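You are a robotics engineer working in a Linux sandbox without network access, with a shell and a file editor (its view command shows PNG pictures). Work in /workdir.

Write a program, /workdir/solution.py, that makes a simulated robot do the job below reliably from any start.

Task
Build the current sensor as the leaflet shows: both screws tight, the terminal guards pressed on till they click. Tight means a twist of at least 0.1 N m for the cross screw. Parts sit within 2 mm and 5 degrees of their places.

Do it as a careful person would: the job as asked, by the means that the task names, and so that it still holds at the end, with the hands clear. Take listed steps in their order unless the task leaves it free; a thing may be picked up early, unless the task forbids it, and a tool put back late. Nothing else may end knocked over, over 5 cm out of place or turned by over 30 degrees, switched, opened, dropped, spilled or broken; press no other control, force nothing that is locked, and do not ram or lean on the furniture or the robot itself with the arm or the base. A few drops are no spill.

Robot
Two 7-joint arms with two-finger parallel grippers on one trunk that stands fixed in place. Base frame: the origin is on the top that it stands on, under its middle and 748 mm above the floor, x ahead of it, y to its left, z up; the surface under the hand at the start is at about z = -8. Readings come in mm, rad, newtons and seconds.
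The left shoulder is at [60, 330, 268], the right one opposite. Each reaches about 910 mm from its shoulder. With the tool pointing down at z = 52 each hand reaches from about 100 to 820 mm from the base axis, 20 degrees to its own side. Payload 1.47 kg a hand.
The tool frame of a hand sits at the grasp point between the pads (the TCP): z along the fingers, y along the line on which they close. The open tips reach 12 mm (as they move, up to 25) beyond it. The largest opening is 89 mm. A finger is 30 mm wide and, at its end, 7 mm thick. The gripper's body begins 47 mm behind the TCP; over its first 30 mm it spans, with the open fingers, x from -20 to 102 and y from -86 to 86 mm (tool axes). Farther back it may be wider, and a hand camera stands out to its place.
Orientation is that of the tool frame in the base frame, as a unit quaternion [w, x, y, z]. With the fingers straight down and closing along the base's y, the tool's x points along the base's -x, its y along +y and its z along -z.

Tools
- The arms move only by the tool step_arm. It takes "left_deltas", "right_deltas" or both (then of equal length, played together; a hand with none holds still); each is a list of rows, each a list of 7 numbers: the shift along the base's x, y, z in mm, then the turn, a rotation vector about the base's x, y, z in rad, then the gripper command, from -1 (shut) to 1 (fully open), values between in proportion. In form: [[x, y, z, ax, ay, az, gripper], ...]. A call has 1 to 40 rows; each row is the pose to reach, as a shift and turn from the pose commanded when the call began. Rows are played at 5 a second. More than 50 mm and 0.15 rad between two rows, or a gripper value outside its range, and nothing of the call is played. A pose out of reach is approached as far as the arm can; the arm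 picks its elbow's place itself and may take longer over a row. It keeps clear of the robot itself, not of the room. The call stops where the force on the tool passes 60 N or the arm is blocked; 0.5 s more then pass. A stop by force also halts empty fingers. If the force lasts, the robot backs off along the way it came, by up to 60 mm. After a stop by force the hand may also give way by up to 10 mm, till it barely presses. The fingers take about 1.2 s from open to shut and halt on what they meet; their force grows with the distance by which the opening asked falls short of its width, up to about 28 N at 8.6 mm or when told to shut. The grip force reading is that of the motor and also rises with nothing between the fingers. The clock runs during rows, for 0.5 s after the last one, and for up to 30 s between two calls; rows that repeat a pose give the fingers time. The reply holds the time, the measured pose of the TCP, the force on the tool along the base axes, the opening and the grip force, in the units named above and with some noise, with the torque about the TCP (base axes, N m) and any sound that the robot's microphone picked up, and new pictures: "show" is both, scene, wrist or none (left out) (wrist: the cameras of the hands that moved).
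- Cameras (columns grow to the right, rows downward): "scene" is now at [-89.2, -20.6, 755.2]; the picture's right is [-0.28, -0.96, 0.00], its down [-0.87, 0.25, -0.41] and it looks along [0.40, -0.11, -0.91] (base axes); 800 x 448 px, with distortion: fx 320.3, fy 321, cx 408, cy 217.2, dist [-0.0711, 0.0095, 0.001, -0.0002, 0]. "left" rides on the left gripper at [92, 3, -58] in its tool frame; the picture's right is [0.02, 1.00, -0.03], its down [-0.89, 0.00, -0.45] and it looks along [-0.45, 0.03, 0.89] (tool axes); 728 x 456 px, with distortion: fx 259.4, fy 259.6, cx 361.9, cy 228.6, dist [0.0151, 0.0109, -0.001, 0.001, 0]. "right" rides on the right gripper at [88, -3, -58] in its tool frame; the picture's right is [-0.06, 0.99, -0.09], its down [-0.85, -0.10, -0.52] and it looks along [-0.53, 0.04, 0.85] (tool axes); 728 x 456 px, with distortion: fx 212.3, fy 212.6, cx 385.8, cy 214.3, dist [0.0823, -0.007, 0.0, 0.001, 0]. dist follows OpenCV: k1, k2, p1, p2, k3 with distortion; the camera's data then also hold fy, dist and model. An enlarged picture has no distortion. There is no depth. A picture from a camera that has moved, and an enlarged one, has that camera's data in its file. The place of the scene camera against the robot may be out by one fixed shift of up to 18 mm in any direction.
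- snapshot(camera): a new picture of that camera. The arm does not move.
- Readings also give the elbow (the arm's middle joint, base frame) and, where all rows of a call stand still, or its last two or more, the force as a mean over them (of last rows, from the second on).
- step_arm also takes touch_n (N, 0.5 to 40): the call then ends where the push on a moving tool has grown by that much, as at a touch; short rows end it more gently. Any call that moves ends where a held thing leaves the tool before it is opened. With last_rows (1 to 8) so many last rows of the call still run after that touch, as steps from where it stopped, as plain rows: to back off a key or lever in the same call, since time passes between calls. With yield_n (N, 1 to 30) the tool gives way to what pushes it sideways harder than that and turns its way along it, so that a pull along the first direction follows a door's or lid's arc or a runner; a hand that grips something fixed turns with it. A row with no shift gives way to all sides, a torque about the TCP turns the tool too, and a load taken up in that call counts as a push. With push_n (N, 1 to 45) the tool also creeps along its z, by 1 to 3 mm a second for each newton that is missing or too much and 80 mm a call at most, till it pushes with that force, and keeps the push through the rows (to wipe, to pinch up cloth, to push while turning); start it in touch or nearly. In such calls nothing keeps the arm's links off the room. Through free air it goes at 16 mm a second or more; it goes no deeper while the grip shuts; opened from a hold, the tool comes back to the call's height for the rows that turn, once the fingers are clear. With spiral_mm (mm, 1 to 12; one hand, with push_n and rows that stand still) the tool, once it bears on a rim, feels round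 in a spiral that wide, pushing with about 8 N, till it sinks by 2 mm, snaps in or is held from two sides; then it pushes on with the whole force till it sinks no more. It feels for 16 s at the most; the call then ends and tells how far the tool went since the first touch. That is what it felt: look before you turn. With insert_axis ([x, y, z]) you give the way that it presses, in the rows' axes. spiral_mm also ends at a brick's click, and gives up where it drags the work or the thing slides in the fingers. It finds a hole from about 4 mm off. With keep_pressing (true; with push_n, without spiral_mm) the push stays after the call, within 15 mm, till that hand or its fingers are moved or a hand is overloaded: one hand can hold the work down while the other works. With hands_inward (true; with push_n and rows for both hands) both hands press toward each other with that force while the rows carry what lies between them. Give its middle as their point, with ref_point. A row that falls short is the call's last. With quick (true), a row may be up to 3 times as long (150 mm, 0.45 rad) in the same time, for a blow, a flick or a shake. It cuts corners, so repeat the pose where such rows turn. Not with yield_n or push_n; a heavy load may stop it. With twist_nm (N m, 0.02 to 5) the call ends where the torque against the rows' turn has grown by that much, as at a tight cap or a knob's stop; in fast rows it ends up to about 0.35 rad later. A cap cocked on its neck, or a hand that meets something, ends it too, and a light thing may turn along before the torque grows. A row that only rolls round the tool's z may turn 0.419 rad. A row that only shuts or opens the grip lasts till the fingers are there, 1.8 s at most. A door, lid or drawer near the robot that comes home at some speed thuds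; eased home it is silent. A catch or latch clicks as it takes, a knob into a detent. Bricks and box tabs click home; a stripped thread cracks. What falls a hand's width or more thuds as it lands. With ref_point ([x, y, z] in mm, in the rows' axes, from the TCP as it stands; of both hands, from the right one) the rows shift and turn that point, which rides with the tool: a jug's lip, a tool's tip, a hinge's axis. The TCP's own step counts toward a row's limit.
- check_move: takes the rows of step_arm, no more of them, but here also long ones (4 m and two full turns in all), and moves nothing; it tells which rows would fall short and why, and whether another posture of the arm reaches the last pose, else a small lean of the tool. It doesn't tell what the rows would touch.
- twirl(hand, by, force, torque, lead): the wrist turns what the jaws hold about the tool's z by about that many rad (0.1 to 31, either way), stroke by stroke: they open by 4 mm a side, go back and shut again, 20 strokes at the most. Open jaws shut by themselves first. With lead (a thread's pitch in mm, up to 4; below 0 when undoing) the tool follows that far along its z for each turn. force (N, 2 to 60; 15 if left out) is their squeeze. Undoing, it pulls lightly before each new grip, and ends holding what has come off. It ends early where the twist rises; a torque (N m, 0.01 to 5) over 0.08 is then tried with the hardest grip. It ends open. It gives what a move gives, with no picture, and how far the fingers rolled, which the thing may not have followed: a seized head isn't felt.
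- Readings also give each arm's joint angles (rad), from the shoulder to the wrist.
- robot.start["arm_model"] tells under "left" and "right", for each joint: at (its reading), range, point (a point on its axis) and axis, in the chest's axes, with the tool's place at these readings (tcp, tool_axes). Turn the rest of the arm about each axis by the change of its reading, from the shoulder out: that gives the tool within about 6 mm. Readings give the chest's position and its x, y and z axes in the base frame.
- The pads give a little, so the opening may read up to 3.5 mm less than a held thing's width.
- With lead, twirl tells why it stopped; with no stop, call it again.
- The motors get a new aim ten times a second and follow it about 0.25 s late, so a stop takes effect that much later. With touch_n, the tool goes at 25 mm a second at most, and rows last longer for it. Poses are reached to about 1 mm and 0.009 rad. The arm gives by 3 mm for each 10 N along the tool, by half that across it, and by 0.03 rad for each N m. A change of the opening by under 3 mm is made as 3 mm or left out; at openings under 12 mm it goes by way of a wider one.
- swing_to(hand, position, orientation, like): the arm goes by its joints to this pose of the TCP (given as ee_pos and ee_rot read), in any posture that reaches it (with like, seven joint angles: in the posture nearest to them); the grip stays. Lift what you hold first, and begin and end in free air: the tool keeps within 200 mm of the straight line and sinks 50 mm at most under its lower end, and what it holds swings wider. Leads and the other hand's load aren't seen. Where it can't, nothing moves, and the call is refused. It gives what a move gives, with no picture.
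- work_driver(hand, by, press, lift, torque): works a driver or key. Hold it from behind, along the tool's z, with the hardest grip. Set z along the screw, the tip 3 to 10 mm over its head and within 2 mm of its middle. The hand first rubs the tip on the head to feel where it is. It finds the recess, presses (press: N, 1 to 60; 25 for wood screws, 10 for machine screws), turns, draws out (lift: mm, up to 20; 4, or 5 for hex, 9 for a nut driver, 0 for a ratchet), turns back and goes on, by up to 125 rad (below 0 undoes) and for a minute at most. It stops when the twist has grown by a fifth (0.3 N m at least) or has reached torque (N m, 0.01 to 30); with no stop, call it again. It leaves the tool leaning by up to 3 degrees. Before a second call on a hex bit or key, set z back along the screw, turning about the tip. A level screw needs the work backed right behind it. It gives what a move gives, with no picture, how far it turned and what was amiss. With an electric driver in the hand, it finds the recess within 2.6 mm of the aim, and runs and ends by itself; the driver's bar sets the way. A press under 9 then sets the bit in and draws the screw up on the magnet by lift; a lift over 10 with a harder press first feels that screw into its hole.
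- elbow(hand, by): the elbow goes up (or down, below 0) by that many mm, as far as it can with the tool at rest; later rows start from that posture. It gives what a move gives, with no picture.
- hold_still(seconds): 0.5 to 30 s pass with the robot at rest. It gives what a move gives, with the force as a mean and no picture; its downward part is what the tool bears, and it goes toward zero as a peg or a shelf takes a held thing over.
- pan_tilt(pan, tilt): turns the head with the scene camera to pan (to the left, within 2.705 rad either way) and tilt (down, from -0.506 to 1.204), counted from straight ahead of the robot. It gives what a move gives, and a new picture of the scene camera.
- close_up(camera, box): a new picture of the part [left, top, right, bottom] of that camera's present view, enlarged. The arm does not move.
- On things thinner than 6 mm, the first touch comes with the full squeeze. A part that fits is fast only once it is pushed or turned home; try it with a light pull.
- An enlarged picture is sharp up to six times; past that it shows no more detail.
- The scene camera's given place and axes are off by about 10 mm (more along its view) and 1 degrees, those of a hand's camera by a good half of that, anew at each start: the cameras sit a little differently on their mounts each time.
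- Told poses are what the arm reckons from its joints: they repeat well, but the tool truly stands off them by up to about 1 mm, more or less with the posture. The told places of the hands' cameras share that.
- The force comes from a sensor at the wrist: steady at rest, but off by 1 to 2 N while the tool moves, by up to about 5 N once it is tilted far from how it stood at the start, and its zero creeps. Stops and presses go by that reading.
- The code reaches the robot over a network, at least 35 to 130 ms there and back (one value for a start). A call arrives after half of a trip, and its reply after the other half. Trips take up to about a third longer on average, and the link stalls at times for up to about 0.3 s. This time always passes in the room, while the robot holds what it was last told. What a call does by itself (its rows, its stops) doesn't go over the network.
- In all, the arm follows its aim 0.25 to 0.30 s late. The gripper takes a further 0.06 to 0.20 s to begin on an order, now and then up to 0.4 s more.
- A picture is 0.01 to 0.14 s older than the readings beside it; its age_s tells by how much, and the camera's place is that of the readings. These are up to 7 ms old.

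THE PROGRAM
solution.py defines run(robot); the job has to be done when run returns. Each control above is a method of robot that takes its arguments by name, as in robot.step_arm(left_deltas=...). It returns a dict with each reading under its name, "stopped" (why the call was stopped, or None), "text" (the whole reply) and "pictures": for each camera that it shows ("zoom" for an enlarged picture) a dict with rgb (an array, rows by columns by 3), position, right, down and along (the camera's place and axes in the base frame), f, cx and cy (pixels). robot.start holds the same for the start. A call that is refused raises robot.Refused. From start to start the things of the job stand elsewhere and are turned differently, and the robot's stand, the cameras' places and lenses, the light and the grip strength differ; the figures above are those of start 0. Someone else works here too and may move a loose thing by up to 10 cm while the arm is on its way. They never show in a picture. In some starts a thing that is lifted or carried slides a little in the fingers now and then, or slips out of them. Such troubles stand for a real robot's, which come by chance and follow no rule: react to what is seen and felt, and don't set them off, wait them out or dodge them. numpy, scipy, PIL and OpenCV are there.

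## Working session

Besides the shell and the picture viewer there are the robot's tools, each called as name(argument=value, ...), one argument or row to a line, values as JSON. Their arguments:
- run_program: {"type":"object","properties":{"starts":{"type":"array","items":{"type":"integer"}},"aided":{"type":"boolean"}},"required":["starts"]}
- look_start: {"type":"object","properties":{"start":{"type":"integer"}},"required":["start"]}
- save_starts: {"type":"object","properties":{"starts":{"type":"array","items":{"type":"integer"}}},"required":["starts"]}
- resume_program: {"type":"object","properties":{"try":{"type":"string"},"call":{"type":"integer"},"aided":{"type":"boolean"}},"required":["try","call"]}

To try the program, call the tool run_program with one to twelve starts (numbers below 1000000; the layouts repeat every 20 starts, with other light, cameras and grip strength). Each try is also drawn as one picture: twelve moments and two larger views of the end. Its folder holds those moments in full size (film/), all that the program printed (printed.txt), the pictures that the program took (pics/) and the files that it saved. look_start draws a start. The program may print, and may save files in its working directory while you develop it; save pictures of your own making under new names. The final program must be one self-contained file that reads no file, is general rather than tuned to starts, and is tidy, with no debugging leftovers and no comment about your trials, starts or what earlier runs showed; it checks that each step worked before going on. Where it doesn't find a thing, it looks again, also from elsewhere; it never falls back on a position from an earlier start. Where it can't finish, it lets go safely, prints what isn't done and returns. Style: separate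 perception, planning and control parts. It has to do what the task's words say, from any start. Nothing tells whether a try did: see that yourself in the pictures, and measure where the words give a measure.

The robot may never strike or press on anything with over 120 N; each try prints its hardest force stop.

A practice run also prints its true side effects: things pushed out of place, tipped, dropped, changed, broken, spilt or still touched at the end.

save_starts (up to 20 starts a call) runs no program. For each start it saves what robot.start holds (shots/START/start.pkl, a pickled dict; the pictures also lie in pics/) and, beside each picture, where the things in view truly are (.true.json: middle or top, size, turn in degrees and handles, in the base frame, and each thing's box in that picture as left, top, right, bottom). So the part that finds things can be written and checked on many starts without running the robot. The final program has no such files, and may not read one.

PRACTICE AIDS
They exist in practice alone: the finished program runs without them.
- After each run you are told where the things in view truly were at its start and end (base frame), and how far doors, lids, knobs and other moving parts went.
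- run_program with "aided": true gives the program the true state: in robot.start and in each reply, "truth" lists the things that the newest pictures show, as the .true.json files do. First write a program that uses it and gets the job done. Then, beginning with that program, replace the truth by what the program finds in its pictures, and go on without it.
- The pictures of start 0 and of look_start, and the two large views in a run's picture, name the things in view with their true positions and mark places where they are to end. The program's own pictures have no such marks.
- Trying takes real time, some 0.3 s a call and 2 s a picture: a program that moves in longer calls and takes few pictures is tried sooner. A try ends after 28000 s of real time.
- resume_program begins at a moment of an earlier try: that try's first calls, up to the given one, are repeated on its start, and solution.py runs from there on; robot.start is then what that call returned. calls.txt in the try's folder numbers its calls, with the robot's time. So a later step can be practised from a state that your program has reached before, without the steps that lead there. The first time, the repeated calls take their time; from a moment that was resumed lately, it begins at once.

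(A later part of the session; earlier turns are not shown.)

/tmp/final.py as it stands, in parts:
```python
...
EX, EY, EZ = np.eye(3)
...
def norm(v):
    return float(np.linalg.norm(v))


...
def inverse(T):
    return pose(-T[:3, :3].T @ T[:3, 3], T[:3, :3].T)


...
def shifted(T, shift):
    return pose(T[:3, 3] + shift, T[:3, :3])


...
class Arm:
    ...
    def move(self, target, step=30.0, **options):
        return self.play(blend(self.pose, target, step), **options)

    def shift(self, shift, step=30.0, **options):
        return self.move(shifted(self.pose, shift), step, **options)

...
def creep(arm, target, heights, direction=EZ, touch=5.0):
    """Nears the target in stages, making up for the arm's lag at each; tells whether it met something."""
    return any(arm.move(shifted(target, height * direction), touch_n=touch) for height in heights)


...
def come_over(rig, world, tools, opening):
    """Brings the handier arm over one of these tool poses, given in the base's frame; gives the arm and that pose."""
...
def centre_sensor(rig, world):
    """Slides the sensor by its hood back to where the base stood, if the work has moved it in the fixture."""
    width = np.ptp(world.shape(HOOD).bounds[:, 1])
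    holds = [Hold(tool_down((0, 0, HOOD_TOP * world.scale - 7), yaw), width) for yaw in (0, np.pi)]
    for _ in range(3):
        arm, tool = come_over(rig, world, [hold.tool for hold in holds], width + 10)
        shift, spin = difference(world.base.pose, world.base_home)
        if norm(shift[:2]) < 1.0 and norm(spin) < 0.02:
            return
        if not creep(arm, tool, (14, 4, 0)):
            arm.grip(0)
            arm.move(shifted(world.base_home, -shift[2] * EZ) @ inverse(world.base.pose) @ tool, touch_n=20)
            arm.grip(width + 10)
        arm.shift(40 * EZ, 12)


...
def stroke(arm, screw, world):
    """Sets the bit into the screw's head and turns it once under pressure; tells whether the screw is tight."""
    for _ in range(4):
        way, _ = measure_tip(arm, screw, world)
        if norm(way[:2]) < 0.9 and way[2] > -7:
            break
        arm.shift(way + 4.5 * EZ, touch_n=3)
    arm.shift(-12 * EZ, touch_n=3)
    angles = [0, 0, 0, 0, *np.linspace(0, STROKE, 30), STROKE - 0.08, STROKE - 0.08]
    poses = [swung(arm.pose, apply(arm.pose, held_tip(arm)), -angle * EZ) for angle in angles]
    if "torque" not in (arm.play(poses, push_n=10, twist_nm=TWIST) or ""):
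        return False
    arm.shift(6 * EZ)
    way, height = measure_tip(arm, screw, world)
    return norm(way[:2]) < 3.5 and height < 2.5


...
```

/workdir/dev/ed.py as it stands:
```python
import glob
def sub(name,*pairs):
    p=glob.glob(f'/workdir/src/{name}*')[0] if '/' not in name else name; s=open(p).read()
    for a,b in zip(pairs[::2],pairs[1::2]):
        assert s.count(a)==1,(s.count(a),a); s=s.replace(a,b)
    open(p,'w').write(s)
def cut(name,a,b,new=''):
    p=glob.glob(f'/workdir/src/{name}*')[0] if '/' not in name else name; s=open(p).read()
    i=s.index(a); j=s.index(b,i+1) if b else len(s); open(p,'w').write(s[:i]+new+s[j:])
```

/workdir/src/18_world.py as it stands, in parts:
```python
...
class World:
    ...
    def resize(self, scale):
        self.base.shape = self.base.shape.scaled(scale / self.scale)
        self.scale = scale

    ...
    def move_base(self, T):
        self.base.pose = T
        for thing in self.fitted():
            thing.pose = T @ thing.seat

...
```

```bash
cd /workdir && python3 dev/show.py 046_start145:base1117,base1140 046_start184:base9999 050_start211:base1056,base1067 050_start219:base1169; python3 -c "
import cv2; im=cv2.imread('/workdir/pics/m.png'); cv2.imwrite('/workdir/pics/m.png',cv2.resize(im,None,fx=.9,fy=.9,interpolation=cv2.INTER_AREA))"
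```

```text
(no output)
```

View /workdir/pics/m.png

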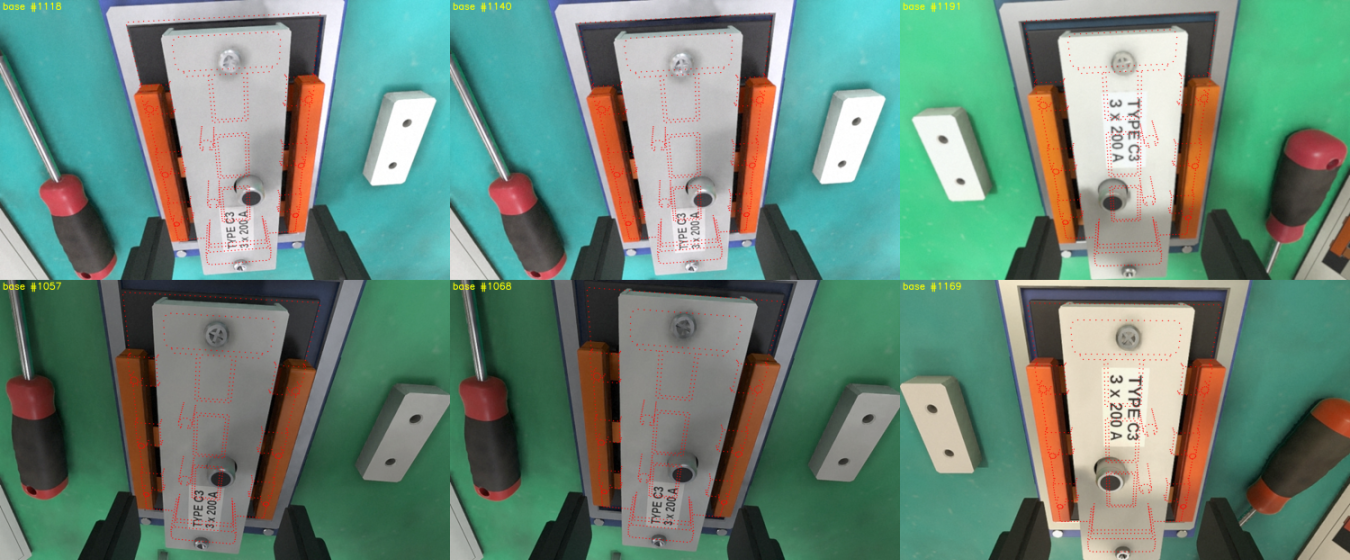

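```bash
cd /workdir && cat > /tmp/e.py <<'E'
from ed import *
sub('65_','''    for _ in range(3):
        arm, tool = come_over(rig, world, [hold''','''    for _ in range(4):
        arm, tool = come_over(rig, world, [hold''',
'''        if norm(shift[:2]) < 1.0 and norm(spin) < 0.02:''','''        if norm(shift[:2]) < 1.1 and norm(spin) < 0.02:''',
'''            arm.move(shifted(world.base_home, -shift[2] * EZ) @ inverse(world.base.pose) @ tool, touch_n=20)
''','''            home = shifted(world.base_home, -shift[2] * EZ)
            creep(arm, home @ inverse(world.base.pose) @ arm.pose, (0, 0, 0), touch=12.0)
            world.move_base(home)
''')
E
cd dev; PYTHONPATH=. python3 /tmp/e.py; cd ..; python3 dev/build.py
```

```text
undefined [] unused [] []
3239 lines; long: 0
```

save_starts(
  starts=[300,301,302,303,304,305,306,307,308,309,310,311,312,313,314,315,316,317,318,319],
)

```text
shots/300: start.pkl, pics/000_scene.true.json, pics/000_right.true.json, pics/000_left.true.json
shots/301: start.pkl, pics/000_scene.true.json, pics/000_right.true.json, pics/000_left.true.json
shots/302: start.pkl, pics/000_scene.true.json, pics/000_right.true.json, pics/000_left.true.json
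shots/303: start.pkl, pics/000_scene.true.json, pics/000_right.true.json, pics/000_left.true.json
shots/304: start.pkl, pics/000_scene.true.json, pics/000_right.true.json, pics/000_left.true.json
shots/305: start.pkl, pics/000_scene.true.json, pics/000_right.true.json, pics/000_left.true.json
shots/306: start.pkl, pics/000_scene.true.json, pics/000_right.true.json, pics/000_left.true.json
shots/307: start.pkl, pics/000_scene.true.json, pics/000_right.true.json, pics/000_left.true.json
shots/308: start.pkl, pics/000_scene.true.json, pics/000_right.true.json, pics/000_left.true.json
shots/309: start.pkl, pics/000_scene.true.json, pics/000_right.true.json, pics/000_left.true.json
shots/310: start.pkl, pics/000_scene.true.json, pics/000_right.true.json, pics/000_left.true.json
shots/311: start.pkl, pics/000_scene.true.json, pics/000_right.true.json, pics/000_left.true.json
shots/312: start.pkl, pics/000_scene.true.json, pics/000_right.true.json, pics/000_left.true.json
shots/313: start.pkl, pics/000_scene.true.json, pics/000_right.true.json, pics/000_left.true.json
shots/314: start.pkl, pics/000_scene.true.json, pics/000_right.true.json, pics/000_left.true.json
shots/315: start.pkl, pics/000_scene.true.json, pics/000_right.true.json, pics/000_left.true.json
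shots/316: start.pkl, pics/000_scene.true.json, pics/000_right.true.json, pics/000_left.true.json
shots/317: start.pkl, pics/000_scene.true.json, pics/000_right.true.json, pics/000_left.true.json
shots/318: start.pkl, pics/000_scene.true.json, pics/000_right.true.json, pics/000_left.true.json
shots/319: start.pkl, pics/000_scene.true.json, pics/000_right.true.json, pics/000_left.true.json
```

save_starts(
  starts=[320,321,322,323,324,325,326,327,328,329,330,331,332,333,334,335,336,337,338,339],
)

```text
shots/320: start.pkl, pics/000_scene.true.json, pics/000_right.true.json, pics/000_left.true.json
shots/321: start.pkl, pics/000_scene.true.json, pics/000_right.true.json, pics/000_left.true.json
shots/322: start.pkl, pics/000_scene.true.json, pics/000_right.true.json, pics/000_left.true.json
shots/323: start.pkl, pics/000_scene.true.json, pics/000_right.true.json, pics/000_left.true.json
shots/324: start.pkl, pics/000_scene.true.json, pics/000_right.true.json, pics/000_left.true.json
shots/325: start.pkl, pics/000_scene.true.json, pics/000_right.true.json, pics/000_left.true.json
shots/326: start.pkl, pics/000_scene.true.json, pics/000_right.true.json, pics/000_left.true.json
shots/327: start.pkl, pics/000_scene.true.json, pics/000_right.true.json, pics/000_left.true.json
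shots/328: start.pkl, pics/000_scene.true.json, pics/000_right.true.json, pics/000_left.true.json
shots/329: start.pkl, pics/000_scene.true.json, pics/000_right.true.json, pics/000_left.true.json
shots/330: start.pkl, pics/000_scene.true.json, pics/000_right.true.json, pics/000_left.true.json
shots/331: start.pkl, pics/000_scene.true.json, pics/000_right.true.json, pics/000_left.true.json
shots/332: start.pkl, pics/000_scene.true.json, pics/000_right.true.json, pics/000_left.true.json
shots/333: start.pkl, pics/000_scene.true.json, pics/000_right.true.json, pics/000_left.true.json
shots/334: start.pkl, pics/000_scene.true.json, pics/000_right.true.json, pics/000_left.true.json
shots/335: start.pkl, pics/000_scene.true.json, pics/000_right.true.json, pics/000_left.true.json
shots/336: start.pkl, pics/000_scene.true.json, pics/000_right.true.json, pics/000_left.true.json
shots/337: start.pkl, pics/000_scene.true.json, pics/000_right.true.json, pics/000_left.true.json
shots/338: start.pkl, pics/000_scene.true.json, pics/000_right.true.json, pics/000_left.true.json
shots/339: start.pkl, pics/000_scene.true.json, pics/000_right.true.json, pics/000_left.true.json
```

save_starts(
  starts=[340,341,342,343,344,345,346,347,348,349,350,351,352,353,354,355,356,357,358,359],
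)

```text
shots/340: start.pkl, pics/000_scene.true.json, pics/000_right.true.json, pics/000_left.true.json
shots/341: start.pkl, pics/000_scene.true.json, pics/000_right.true.json, pics/000_left.true.json
shots/342: start.pkl, pics/000_scene.true.json, pics/000_right.true.json, pics/000_left.true.json
shots/343: start.pkl, pics/000_scene.true.json, pics/000_right.true.json, pics/000_left.true.json
shots/344: start.pkl, pics/000_scene.true.json, pics/000_right.true.json, pics/000_left.true.json
shots/345: start.pkl, pics/000_scene.true.json, pics/000_right.true.json, pics/000_left.true.json
shots/346: start.pkl, pics/000_scene.true.json, pics/000_right.true.json, pics/000_left.true.json
shots/347: start.pkl, pics/000_scene.true.json, pics/000_right.true.json, pics/000_left.true.json
shots/348: start.pkl, pics/000_scene.true.json, pics/000_right.true.json, pics/000_left.true.json
shots/349: start.pkl, pics/000_scene.true.json, pics/000_right.true.json, pics/000_left.true.json
shots/350: start.pkl, pics/000_scene.true.json, pics/000_right.true.json, pics/000_left.true.json
shots/351: start.pkl, pics/000_scene.true.json, pics/000_right.true.json, pics/000_left.true.json
shots/352: start.pkl, pics/000_scene.true.json, pics/000_right.true.json, pics/000_left.true.json
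shots/353: start.pkl, pics/000_scene.true.json, pics/000_right.true.json, pics/000_left.true.json
shots/354: start.pkl, pics/000_scene.true.json, pics/000_right.true.json, pics/000_left.true.json
shots/355: start.pkl, pics/000_scene.true.json, pics/000_right.true.json, pics/000_left.true.json
shots/356: start.pkl, pics/000_scene.true.json, pics/000_right.true.json, pics/000_left.true.json
shots/357: start.pkl, pics/000_scene.true.json, pics/000_right.true.json, pics/000_left.true.json
shots/358: start.pkl, pics/000_scene.true.json, pics/000_right.true.json, pics/000_left.true.json
shots/359: start.pkl, pics/000_scene.true.json, pics/000_right.true.json, pics/000_left.true.json
```

save_starts(
  starts=[360,361,362,363,364,365,366,367,368,369,370,371,372,373,374,375,376,377,378,379],
)

```text
shots/360: start.pkl, pics/000_scene.true.json, pics/000_right.true.json, pics/000_left.true.json
shots/361: start.pkl, pics/000_scene.true.json, pics/000_right.true.json, pics/000_left.true.json
shots/362: start.pkl, pics/000_scene.true.json, pics/000_right.true.json, pics/000_left.true.json
shots/363: start.pkl, pics/000_scene.true.json, pics/000_right.true.json, pics/000_left.true.json
shots/364: start.pkl, pics/000_scene.true.json, pics/000_right.true.json, pics/000_left.true.json
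shots/365: start.pkl, pics/000_scene.true.json, pics/000_right.true.json, pics/000_left.true.json
shots/366: start.pkl, pics/000_scene.true.json, pics/000_right.true.json, pics/000_left.true.json
shots/367: start.pkl, pics/000_scene.true.json, pics/000_right.true.json, pics/000_left.true.json
shots/368: start.pkl, pics/000_scene.true.json, pics/000_right.true.json, pics/000_left.true.json
shots/369: start.pkl, pics/000_scene.true.json, pics/000_right.true.json, pics/000_left.true.json
shots/370: start.pkl, pics/000_scene.true.json, pics/000_right.true.json, pics/000_left.true.json
shots/371: start.pkl, pics/000_scene.true.json, pics/000_right.true.json, pics/000_left.true.json
shots/372: start.pkl, pics/000_scene.true.json, pics/000_right.true.json, pics/000_left.true.json
shots/373: start.pkl, pics/000_scene.true.json, pics/000_right.true.json, pics/000_left.true.json
shots/374: start.pkl, pics/000_scene.true.json, pics/000_right.true.json, pics/000_left.true.json
shots/375: start.pkl, pics/000_scene.true.json, pics/000_right.true.json, pics/000_left.true.json
shots/376: start.pkl, pics/000_scene.true.json, pics/000_right.true.json, pics/000_left.true.json
shots/377: start.pkl, pics/000_scene.true.json, pics/000_right.true.json, pics/000_left.true.json
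shots/378: start.pkl, pics/000_scene.true.json, pics/000_right.true.json, pics/000_left.true.json
shots/379: start.pkl, pics/000_scene.true.json, pics/000_right.true.json, pics/000_left.true.json
```

save_starts(
  starts=[380,381,382,383,384,385,386,387,388,389,390,391,392,393,394,395,396,397,398,399],
)

```text
shots/380: start.pkl, pics/000_scene.true.json, pics/000_right.true.json, pics/000_left.true.json
shots/381: start.pkl, pics/000_scene.true.json, pics/000_right.true.json, pics/000_left.true.json
shots/382: start.pkl, pics/000_scene.true.json, pics/000_right.true.json, pics/000_left.true.json
shots/383: start.pkl, pics/000_scene.true.json, pics/000_right.true.json, pics/000_left.true.json
shots/384: start.pkl, pics/000_scene.true.json, pics/000_right.true.json, pics/000_left.true.json
shots/385: start.pkl, pics/000_scene.true.json, pics/000_right.true.json, pics/000_left.true.json
shots/386: start.pkl, pics/000_scene.true.json, pics/000_right.true.json, pics/000_left.true.json
shots/387: start.pkl, pics/000_scene.true.json, pics/000_right.true.json, pics/000_left.true.json
shots/388: start.pkl, pics/000_scene.true.json, pics/000_right.true.json, pics/000_left.true.json
shots/389: start.pkl, pics/000_scene.true.json, pics/000_right.true.json, pics/000_left.true.json
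shots/390: start.pkl, pics/000_scene.true.json, pics/000_right.true.json, pics/000_left.true.json
shots/391: start.pkl, pics/000_scene.true.json, pics/000_right.true.json, pics/000_left.true.json
shots/392: start.pkl, pics/000_scene.true.json, pics/000_right.true.json, pics/000_left.true.json
shots/393: start.pkl, pics/000_scene.true.json, pics/000_right.true.json, pics/000_left.true.json
shots/394: start.pkl, pics/000_scene.true.json, pics/000_right.true.json, pics/000_left.true.json
shots/395: start.pkl, pics/000_scene.true.json, pics/000_right.true.json, pics/000_left.true.json
shots/396: start.pkl, pics/000_scene.true.json, pics/000_right.true.json, pics/000_left.true.json
shots/397: start.pkl, pics/000_scene.true.json, pics/000_right.true.json, pics/000_left.true.json
shots/398: start.pkl, pics/000_scene.true.json, pics/000_right.true.json, pics/000_left.true.json
shots/399: start.pkl, pics/000_scene.true.json, pics/000_right.true.json, pics/000_left.true.json
```

save_starts(
  starts=[400,401,402,403,404,405,406,407,408,409,410,411,412,413,414,415,416,417,418,419],
)

```text
shots/400: start.pkl, pics/000_scene.true.json, pics/000_right.true.json, pics/000_left.true.json
shots/401: start.pkl, pics/000_scene.true.json, pics/000_right.true.json, pics/000_left.true.json
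shots/402: start.pkl, pics/000_scene.true.json, pics/000_right.true.json, pics/000_left.true.json
shots/403: start.pkl, pics/000_scene.true.json, pics/000_right.true.json, pics/000_left.true.json
shots/404: start.pkl, pics/000_scene.true.json, pics/000_right.true.json, pics/000_left.true.json
shots/405: start.pkl, pics/000_scene.true.json, pics/000_right.true.json, pics/000_left.true.json
shots/406: start.pkl, pics/000_scene.true.json, pics/000_right.true.json, pics/000_left.true.json
shots/407: start.pkl, pics/000_scene.true.json, pics/000_right.true.json, pics/000_left.true.json
shots/408: start.pkl, pics/000_scene.true.json, pics/000_right.true.json, pics/000_left.true.json
shots/409: start.pkl, pics/000_scene.true.json, pics/000_right.true.json, pics/000_left.true.json
shots/410: start.pkl, pics/000_scene.true.json, pics/000_right.true.json, pics/000_left.true.json
shots/411: start.pkl, pics/000_scene.true.json, pics/000_right.true.json, pics/000_left.true.json
shots/412: start.pkl, pics/000_scene.true.json, pics/000_right.true.json, pics/000_left.true.json
shots/413: start.pkl, pics/000_scene.true.json, pics/000_right.true.json, pics/000_left.true.json
shots/414: start.pkl, pics/000_scene.true.json, pics/000_right.true.json, pics/000_left.true.json
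shots/415: start.pkl, pics/000_scene.true.json, pics/000_right.true.json, pics/000_left.true.json
shots/416: start.pkl, pics/000_scene.true.json, pics/000_right.true.json, pics/000_left.true.json
shots/417: start.pkl, pics/000_scene.true.json, pics/000_right.true.json, pics/000_left.true.json
shots/418: start.pkl, pics/000_scene.true.json, pics/000_right.true.json, pics/000_left.true.json
shots/419: start.pkl, pics/000_scene.true.json, pics/000_right.true.json, pics/000_left.true.json
```

save_starts(
  starts=[420,421,422,423,424,425,426,427,428,429,430,431,432,433,434,435,436,437,438,439],
)

```text
shots/420: start.pkl, pics/000_scene.true.json, pics/000_right.true.json, pics/000_left.true.json
shots/421: start.pkl, pics/000_scene.true.json, pics/000_right.true.json, pics/000_left.true.json
shots/422: start.pkl, pics/000_scene.true.json, pics/000_right.true.json, pics/000_left.true.json
shots/423: start.pkl, pics/000_scene.true.json, pics/000_right.true.json, pics/000_left.true.json
shots/424: start.pkl, pics/000_scene.true.json, pics/000_right.true.json, pics/000_left.true.json
shots/425: start.pkl, pics/000_scene.true.json, pics/000_right.true.json, pics/000_left.true.json
shots/426: start.pkl, pics/000_scene.true.json, pics/000_right.true.json, pics/000_left.true.json
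shots/427: start.pkl, pics/000_scene.true.json, pics/000_right.true.json, pics/000_left.true.json
shots/428: start.pkl, pics/000_scene.true.json, pics/000_right.true.json, pics/000_left.true.json
shots/429: start.pkl, pics/000_scene.true.json, pics/000_right.true.json, pics/000_left.true.json
shots/430: start.pkl, pics/000_scene.true.json, pics/000_right.true.json, pics/000_left.true.json
shots/431: start.pkl, pics/000_scene.true.json, pics/000_right.true.json, pics/000_left.true.json
shots/432: start.pkl, pics/000_scene.true.json, pics/000_right.true.json, pics/000_left.true.json
shots/433: start.pkl, pics/000_scene.true.json, pics/000_right.true.json, pics/000_left.true.json
shots/434: start.pkl, pics/000_scene.true.json, pics/000_right.true.json, pics/000_left.true.json
shots/435: start.pkl, pics/000_scene.true.json, pics/000_right.true.json, pics/000_left.true.json
shots/436: start.pkl, pics/000_scene.true.json, pics/000_right.true.json, pics/000_left.true.json
shots/437: start.pkl, pics/000_scene.true.json, pics/000_right.true.json, pics/000_left.true.json
shots/438: start.pkl, pics/000_scene.true.json, pics/000_right.true.json, pics/000_left.true.json
shots/439: start.pkl, pics/000_scene.true.json, pics/000_right.true.json, pics/000_left.true.json
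```

save_starts(
  starts=[440,441,442,443,444,445,446,447,448,449,450,451,452,453,454,455,456,457,458,459],
)

```text
shots/440: start.pkl, pics/000_scene.true.json, pics/000_right.true.json, pics/000_left.true.json
shots/441: start.pkl, pics/000_scene.true.json, pics/000_right.true.json, pics/000_left.true.json
shots/442: start.pkl, pics/000_scene.true.json, pics/000_right.true.json, pics/000_left.true.json
shots/443: start.pkl, pics/000_scene.true.json, pics/000_right.true.json, pics/000_left.true.json
shots/444: start.pkl, pics/000_scene.true.json, pics/000_right.true.json, pics/000_left.true.json
shots/445: start.pkl, pics/000_scene.true.json, pics/000_right.true.json, pics/000_left.true.json
shots/446: start.pkl, pics/000_scene.true.json, pics/000_right.true.json, pics/000_left.true.json
shots/447: start.pkl, pics/000_scene.true.json, pics/000_right.true.json, pics/000_left.true.json
shots/448: start.pkl, pics/000_scene.true.json, pics/000_right.true.json, pics/000_left.true.json
shots/449: start.pkl, pics/000_scene.true.json, pics/000_right.true.json, pics/000_left.true.json
shots/450: start.pkl, pics/000_scene.true.json, pics/000_right.true.json, pics/000_left.true.json
shots/451: start.pkl, pics/000_scene.true.json, pics/000_right.true.json, pics/000_left.true.json
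shots/452: start.pkl, pics/000_scene.true.json, pics/000_right.true.json, pics/000_left.true.json
shots/453: start.pkl, pics/000_scene.true.json, pics/000_right.true.json, pics/000_left.true.json
shots/454: start.pkl, pics/000_scene.true.json, pics/000_right.true.json, pics/000_left.true.json
shots/455: start.pkl, pics/000_scene.true.json, pics/000_right.true.json, pics/000_left.true.json
shots/456: start.pkl, pics/000_scene.true.json, pics/000_right.true.json, pics/000_left.true.json
shots/457: start.pkl, pics/000_scene.true.json, pics/000_right.true.json, pics/000_left.true.json
shots/458: start.pkl, pics/000_scene.true.json, pics/000_right.true.json, pics/000_left.true.json
shots/459: start.pkl, pics/000_scene.true.json, pics/000_right.true.json, pics/000_left.true.json
```

save_starts(
  starts=[460,461,462,463,464,465,466,467,468,469,470,471,472,473,474,475,476,477,478,479],
)

```text
shots/460: start.pkl, pics/000_scene.true.json, pics/000_right.true.json, pics/000_left.true.json
shots/461: start.pkl, pics/000_scene.true.json, pics/000_right.true.json, pics/000_left.true.json
shots/462: start.pkl, pics/000_scene.true.json, pics/000_right.true.json, pics/000_left.true.json
shots/463: start.pkl, pics/000_scene.true.json, pics/000_right.true.json, pics/000_left.true.json
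shots/464: start.pkl, pics/000_scene.true.json, pics/000_right.true.json, pics/000_left.true.json
shots/465: start.pkl, pics/000_scene.true.json, pics/000_right.true.json, pics/000_left.true.json
shots/466: start.pkl, pics/000_scene.true.json, pics/000_right.true.json, pics/000_left.true.json
shots/467: start.pkl, pics/000_scene.true.json, pics/000_right.true.json, pics/000_left.true.json
shots/468: start.pkl, pics/000_scene.true.json, pics/000_right.true.json, pics/000_left.true.json
shots/469: start.pkl, pics/000_scene.true.json, pics/000_right.true.json, pics/000_left.true.json
shots/470: start.pkl, pics/000_scene.true.json, pics/000_right.true.json, pics/000_left.true.json
shots/471: start.pkl, pics/000_scene.true.json, pics/000_right.true.json, pics/000_left.true.json
shots/472: start.pkl, pics/000_scene.true.json, pics/000_right.true.json, pics/000_left.true.json
shots/473: start.pkl, pics/000_scene.true.json, pics/000_right.true.json, pics/000_left.true.json
shots/474: start.pkl, pics/000_scene.true.json, pics/000_right.true.json, pics/000_left.true.json
shots/475: start.pkl, pics/000_scene.true.json, pics/000_right.true.json, pics/000_left.true.json
shots/476: start.pkl, pics/000_scene.true.json, pics/000_right.true.json, pics/000_left.true.json
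shots/477: start.pkl, pics/000_scene.true.json, pics/000_right.true.json, pics/000_left.true.json
shots/478: start.pkl, pics/000_scene.true.json, pics/000_right.true.json, pics/000_left.true.json
shots/479: start.pkl, pics/000_scene.true.json, pics/000_right.true.json, pics/000_left.true.json
```

save_starts(
  starts=[480,481,482,483,484,485,486,487,488,489,490,491,492,493,494,495,496,497,498,499],
)

```text
shots/480: start.pkl, pics/000_scene.true.json, pics/000_right.true.json, pics/000_left.true.json
shots/481: start.pkl, pics/000_scene.true.json, pics/000_right.true.json, pics/000_left.true.json
shots/482: start.pkl, pics/000_scene.true.json, pics/000_right.true.json, pics/000_left.true.json
shots/483: start.pkl, pics/000_scene.true.json, pics/000_right.true.json, pics/000_left.true.json
shots/484: start.pkl, pics/000_scene.true.json, pics/000_right.true.json, pics/000_left.true.json
shots/485: start.pkl, pics/000_scene.true.json, pics/000_right.true.json, pics/000_left.true.json
shots/486: start.pkl, pics/000_scene.true.json, pics/000_right.true.json, pics/000_left.true.json
shots/487: start.pkl, pics/000_scene.true.json, pics/000_right.true.json, pics/000_left.true.json
shots/488: start.pkl, pics/000_scene.true.json, pics/000_right.true.json, pics/000_left.true.json
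shots/489: start.pkl, pics/000_scene.true.json, pics/000_right.true.json, pics/000_left.true.json
shots/490: start.pkl, pics/000_scene.true.json, pics/000_right.true.json, pics/000_left.true.json
shots/491: start.pkl, pics/000_scene.true.json, pics/000_right.true.json, pics/000_left.true.json
shots/492: start.pkl, pics/000_scene.true.json, pics/000_right.true.json, pics/000_left.true.json
shots/493: start.pkl, pics/000_scene.true.json, pics/000_right.true.json, pics/000_left.true.json
shots/494: start.pkl, pics/000_scene.true.json, pics/000_right.true.json, pics/000_left.true.json
shots/495: start.pkl, pics/000_scene.true.json, pics/000_right.true.json, pics/000_left.true.json
shots/496: start.pkl, pics/000_scene.true.json, pics/000_right.true.json, pics/000_left.true.json
shots/497: start.pkl, pics/000_scene.true.json, pics/000_right.true.json, pics/000_left.true.json
shots/498: start.pkl, pics/000_scene.true.json, pics/000_right.true.json, pics/000_left.true.json
shots/499: start.pkl, pics/000_scene.true.json, pics/000_right.true.json, pics/000_left.true.json
```

```bash
cd /workdir; ls; cmp solution.py dev/final_051.py && echo same; wc -l solution.py; ls shots | wc -l; df -h . | tail -1
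```

```text
dev
pics
runs
shots
solution.py
src
src_v1
start0
same
3236 solution.py
240
/dev/vda        252G   14G   68G  18% /
```

```bash
cd /workdir; cat dev/build.py; cat dev/res.sh; cat dev/tr.sh; grep -n "def centre_sensor" -A60 src/65_fit.py
```

```text
# build.py [install] : writes /tmp/final.py (and solution.py), and lints it
import glob,ast,builtins,sys,re,collections
parts=[''.join(l for l in open(f) if not l.rstrip().endswith('# DEV')).strip('\n') for f in sorted(glob.glob('/workdir/src/[0-9]*.py'))]
src='\n\n\n'.join(parts)+'\n'; open('/tmp/final.py','w').write(src)
tree=ast.parse(src); defined=set(dir(builtins)); loads=collections.Counter(); attrs=collections.Counter(); defs=[]; sets=set()
for n in ast.walk(tree):
    if isinstance(n,ast.Name): (loads.update([n.id]) if isinstance(n.ctx,ast.Load) else defined.add(n.id))
    if isinstance(n,ast.arg): defined.add(n.arg)
    if isinstance(n,(ast.FunctionDef,ast.ClassDef)): defined.add(n.name); defs.append(n.name)
    if isinstance(n,ast.alias): defined.add(n.asname or n.name); defs.append(n.asname or n.name)
    if isinstance(n,ast.ExceptHandler) and n.name: defined.add(n.name)
    if isinstance(n,ast.Attribute): (attrs.update([n.attr]) if isinstance(n.ctx,ast.Load) else sets.add(n.attr))
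top=[t.id for n in tree.body if isinstance(n,ast.Assign) for x in n.targets for t in ast.walk(x) if isinstance(t,ast.Name)]
print('undefined',[k for k in loads if k not in defined],'unused',[k for k in defs+top if not loads[k] and not attrs[k] and k not in('run','__init__')],[k for k in sets if not attrs[k]])
for f in ast.walk(tree):
    if isinstance(f,ast.FunctionDef):
        L={n.id for n in ast.walk(f) if isinstance(n,ast.Name) and isinstance(n.ctx,ast.Load)}
        S={n.id for n in ast.walk(f) if isinstance(n,ast.Name) and not isinstance(n.ctx,ast.Load)}|{a.arg for a in f.args.args}
        u=[k for k in S-L if k not in('_','self')]
        if u: print(' unused in',f.name,u)
print(len(src.split('\n')),'lines; long:',sum(len(l)>120 for l in src.split('\n')))
if 'install' in sys.argv: open('/workdir/solution.py','w').write(src)
#!/bin/bash
# res.sh [RUN CALL] : installs the dev harness, for a resume or for a fresh run
cd /workdir; cp dev/main1.py solution.py
[ -n "$1" ] && sed -i "s/^RESUME=None/RESUME=('$1',$2)/" solution.py
grep ^RESUME solution.py
#!/bin/bash
# tr.sh RUN : troubles per start
for d in /workdir/runs/$1*; do echo "== $(basename $d) $(grep '^END' $d/log.txt | cut -c1-60) $(grep -m1 -o "^  #[0-9]* .*hardest press[^|]*" $d/log.txt | sed "s/ t[0-9].*hardest/ HARDEST/")"; grep '^TROUBLE\|Error' $d/log.txt | sed "s/TROUBLE //; s/'//g; s/fit_part, //; s/, /,/g; s/the //g" | cut -c1-${W:-150} | awk '{k=$0; sub(/ call .*/,"",k); n=$NF; if(k==p){printf " %s",n}else{printf "%s  %s", (NR>1?"\n":""), $0}; p=k} END{if(NR)print ""}'; done
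174:def centre_sensor(rig, world):
175-    """Slides the sensor by its hood back to where the base stood, if the work has moved it in the fixture."""
176-    width = np.ptp(world.shape(HOOD).bounds[:, 1])
177-    holds = [Hold(tool_down((0, 0, HOOD_TOP * world.scale - 7), yaw), width) for yaw in (0, np.pi)]
178-    for _ in range(4):
179-        arm, tool = come_over(rig, world, [hold.tool for hold in holds], width + 10)
180-        shift, spin = difference(world.base.pose, world.base_home)
181-        log('off centre', shift, spin)  # DEV
182-        if norm(shift[:2]) < 1.1 and norm(spin) < 0.02:
183-            return
184-        if not creep(arm, tool, (14, 4, 0)):
185-            arm.grip(0)
186-            home = shifted(world.base_home, -shift[2] * EZ)
187-            creep(arm, home @ inverse(world.base.pose) @ arm.pose, (0, 0, 0), touch=12.0)
188-            world.move_base(home)
189-            arm.grip(width + 10)
190-        arm.shift(40 * EZ, 12)
```

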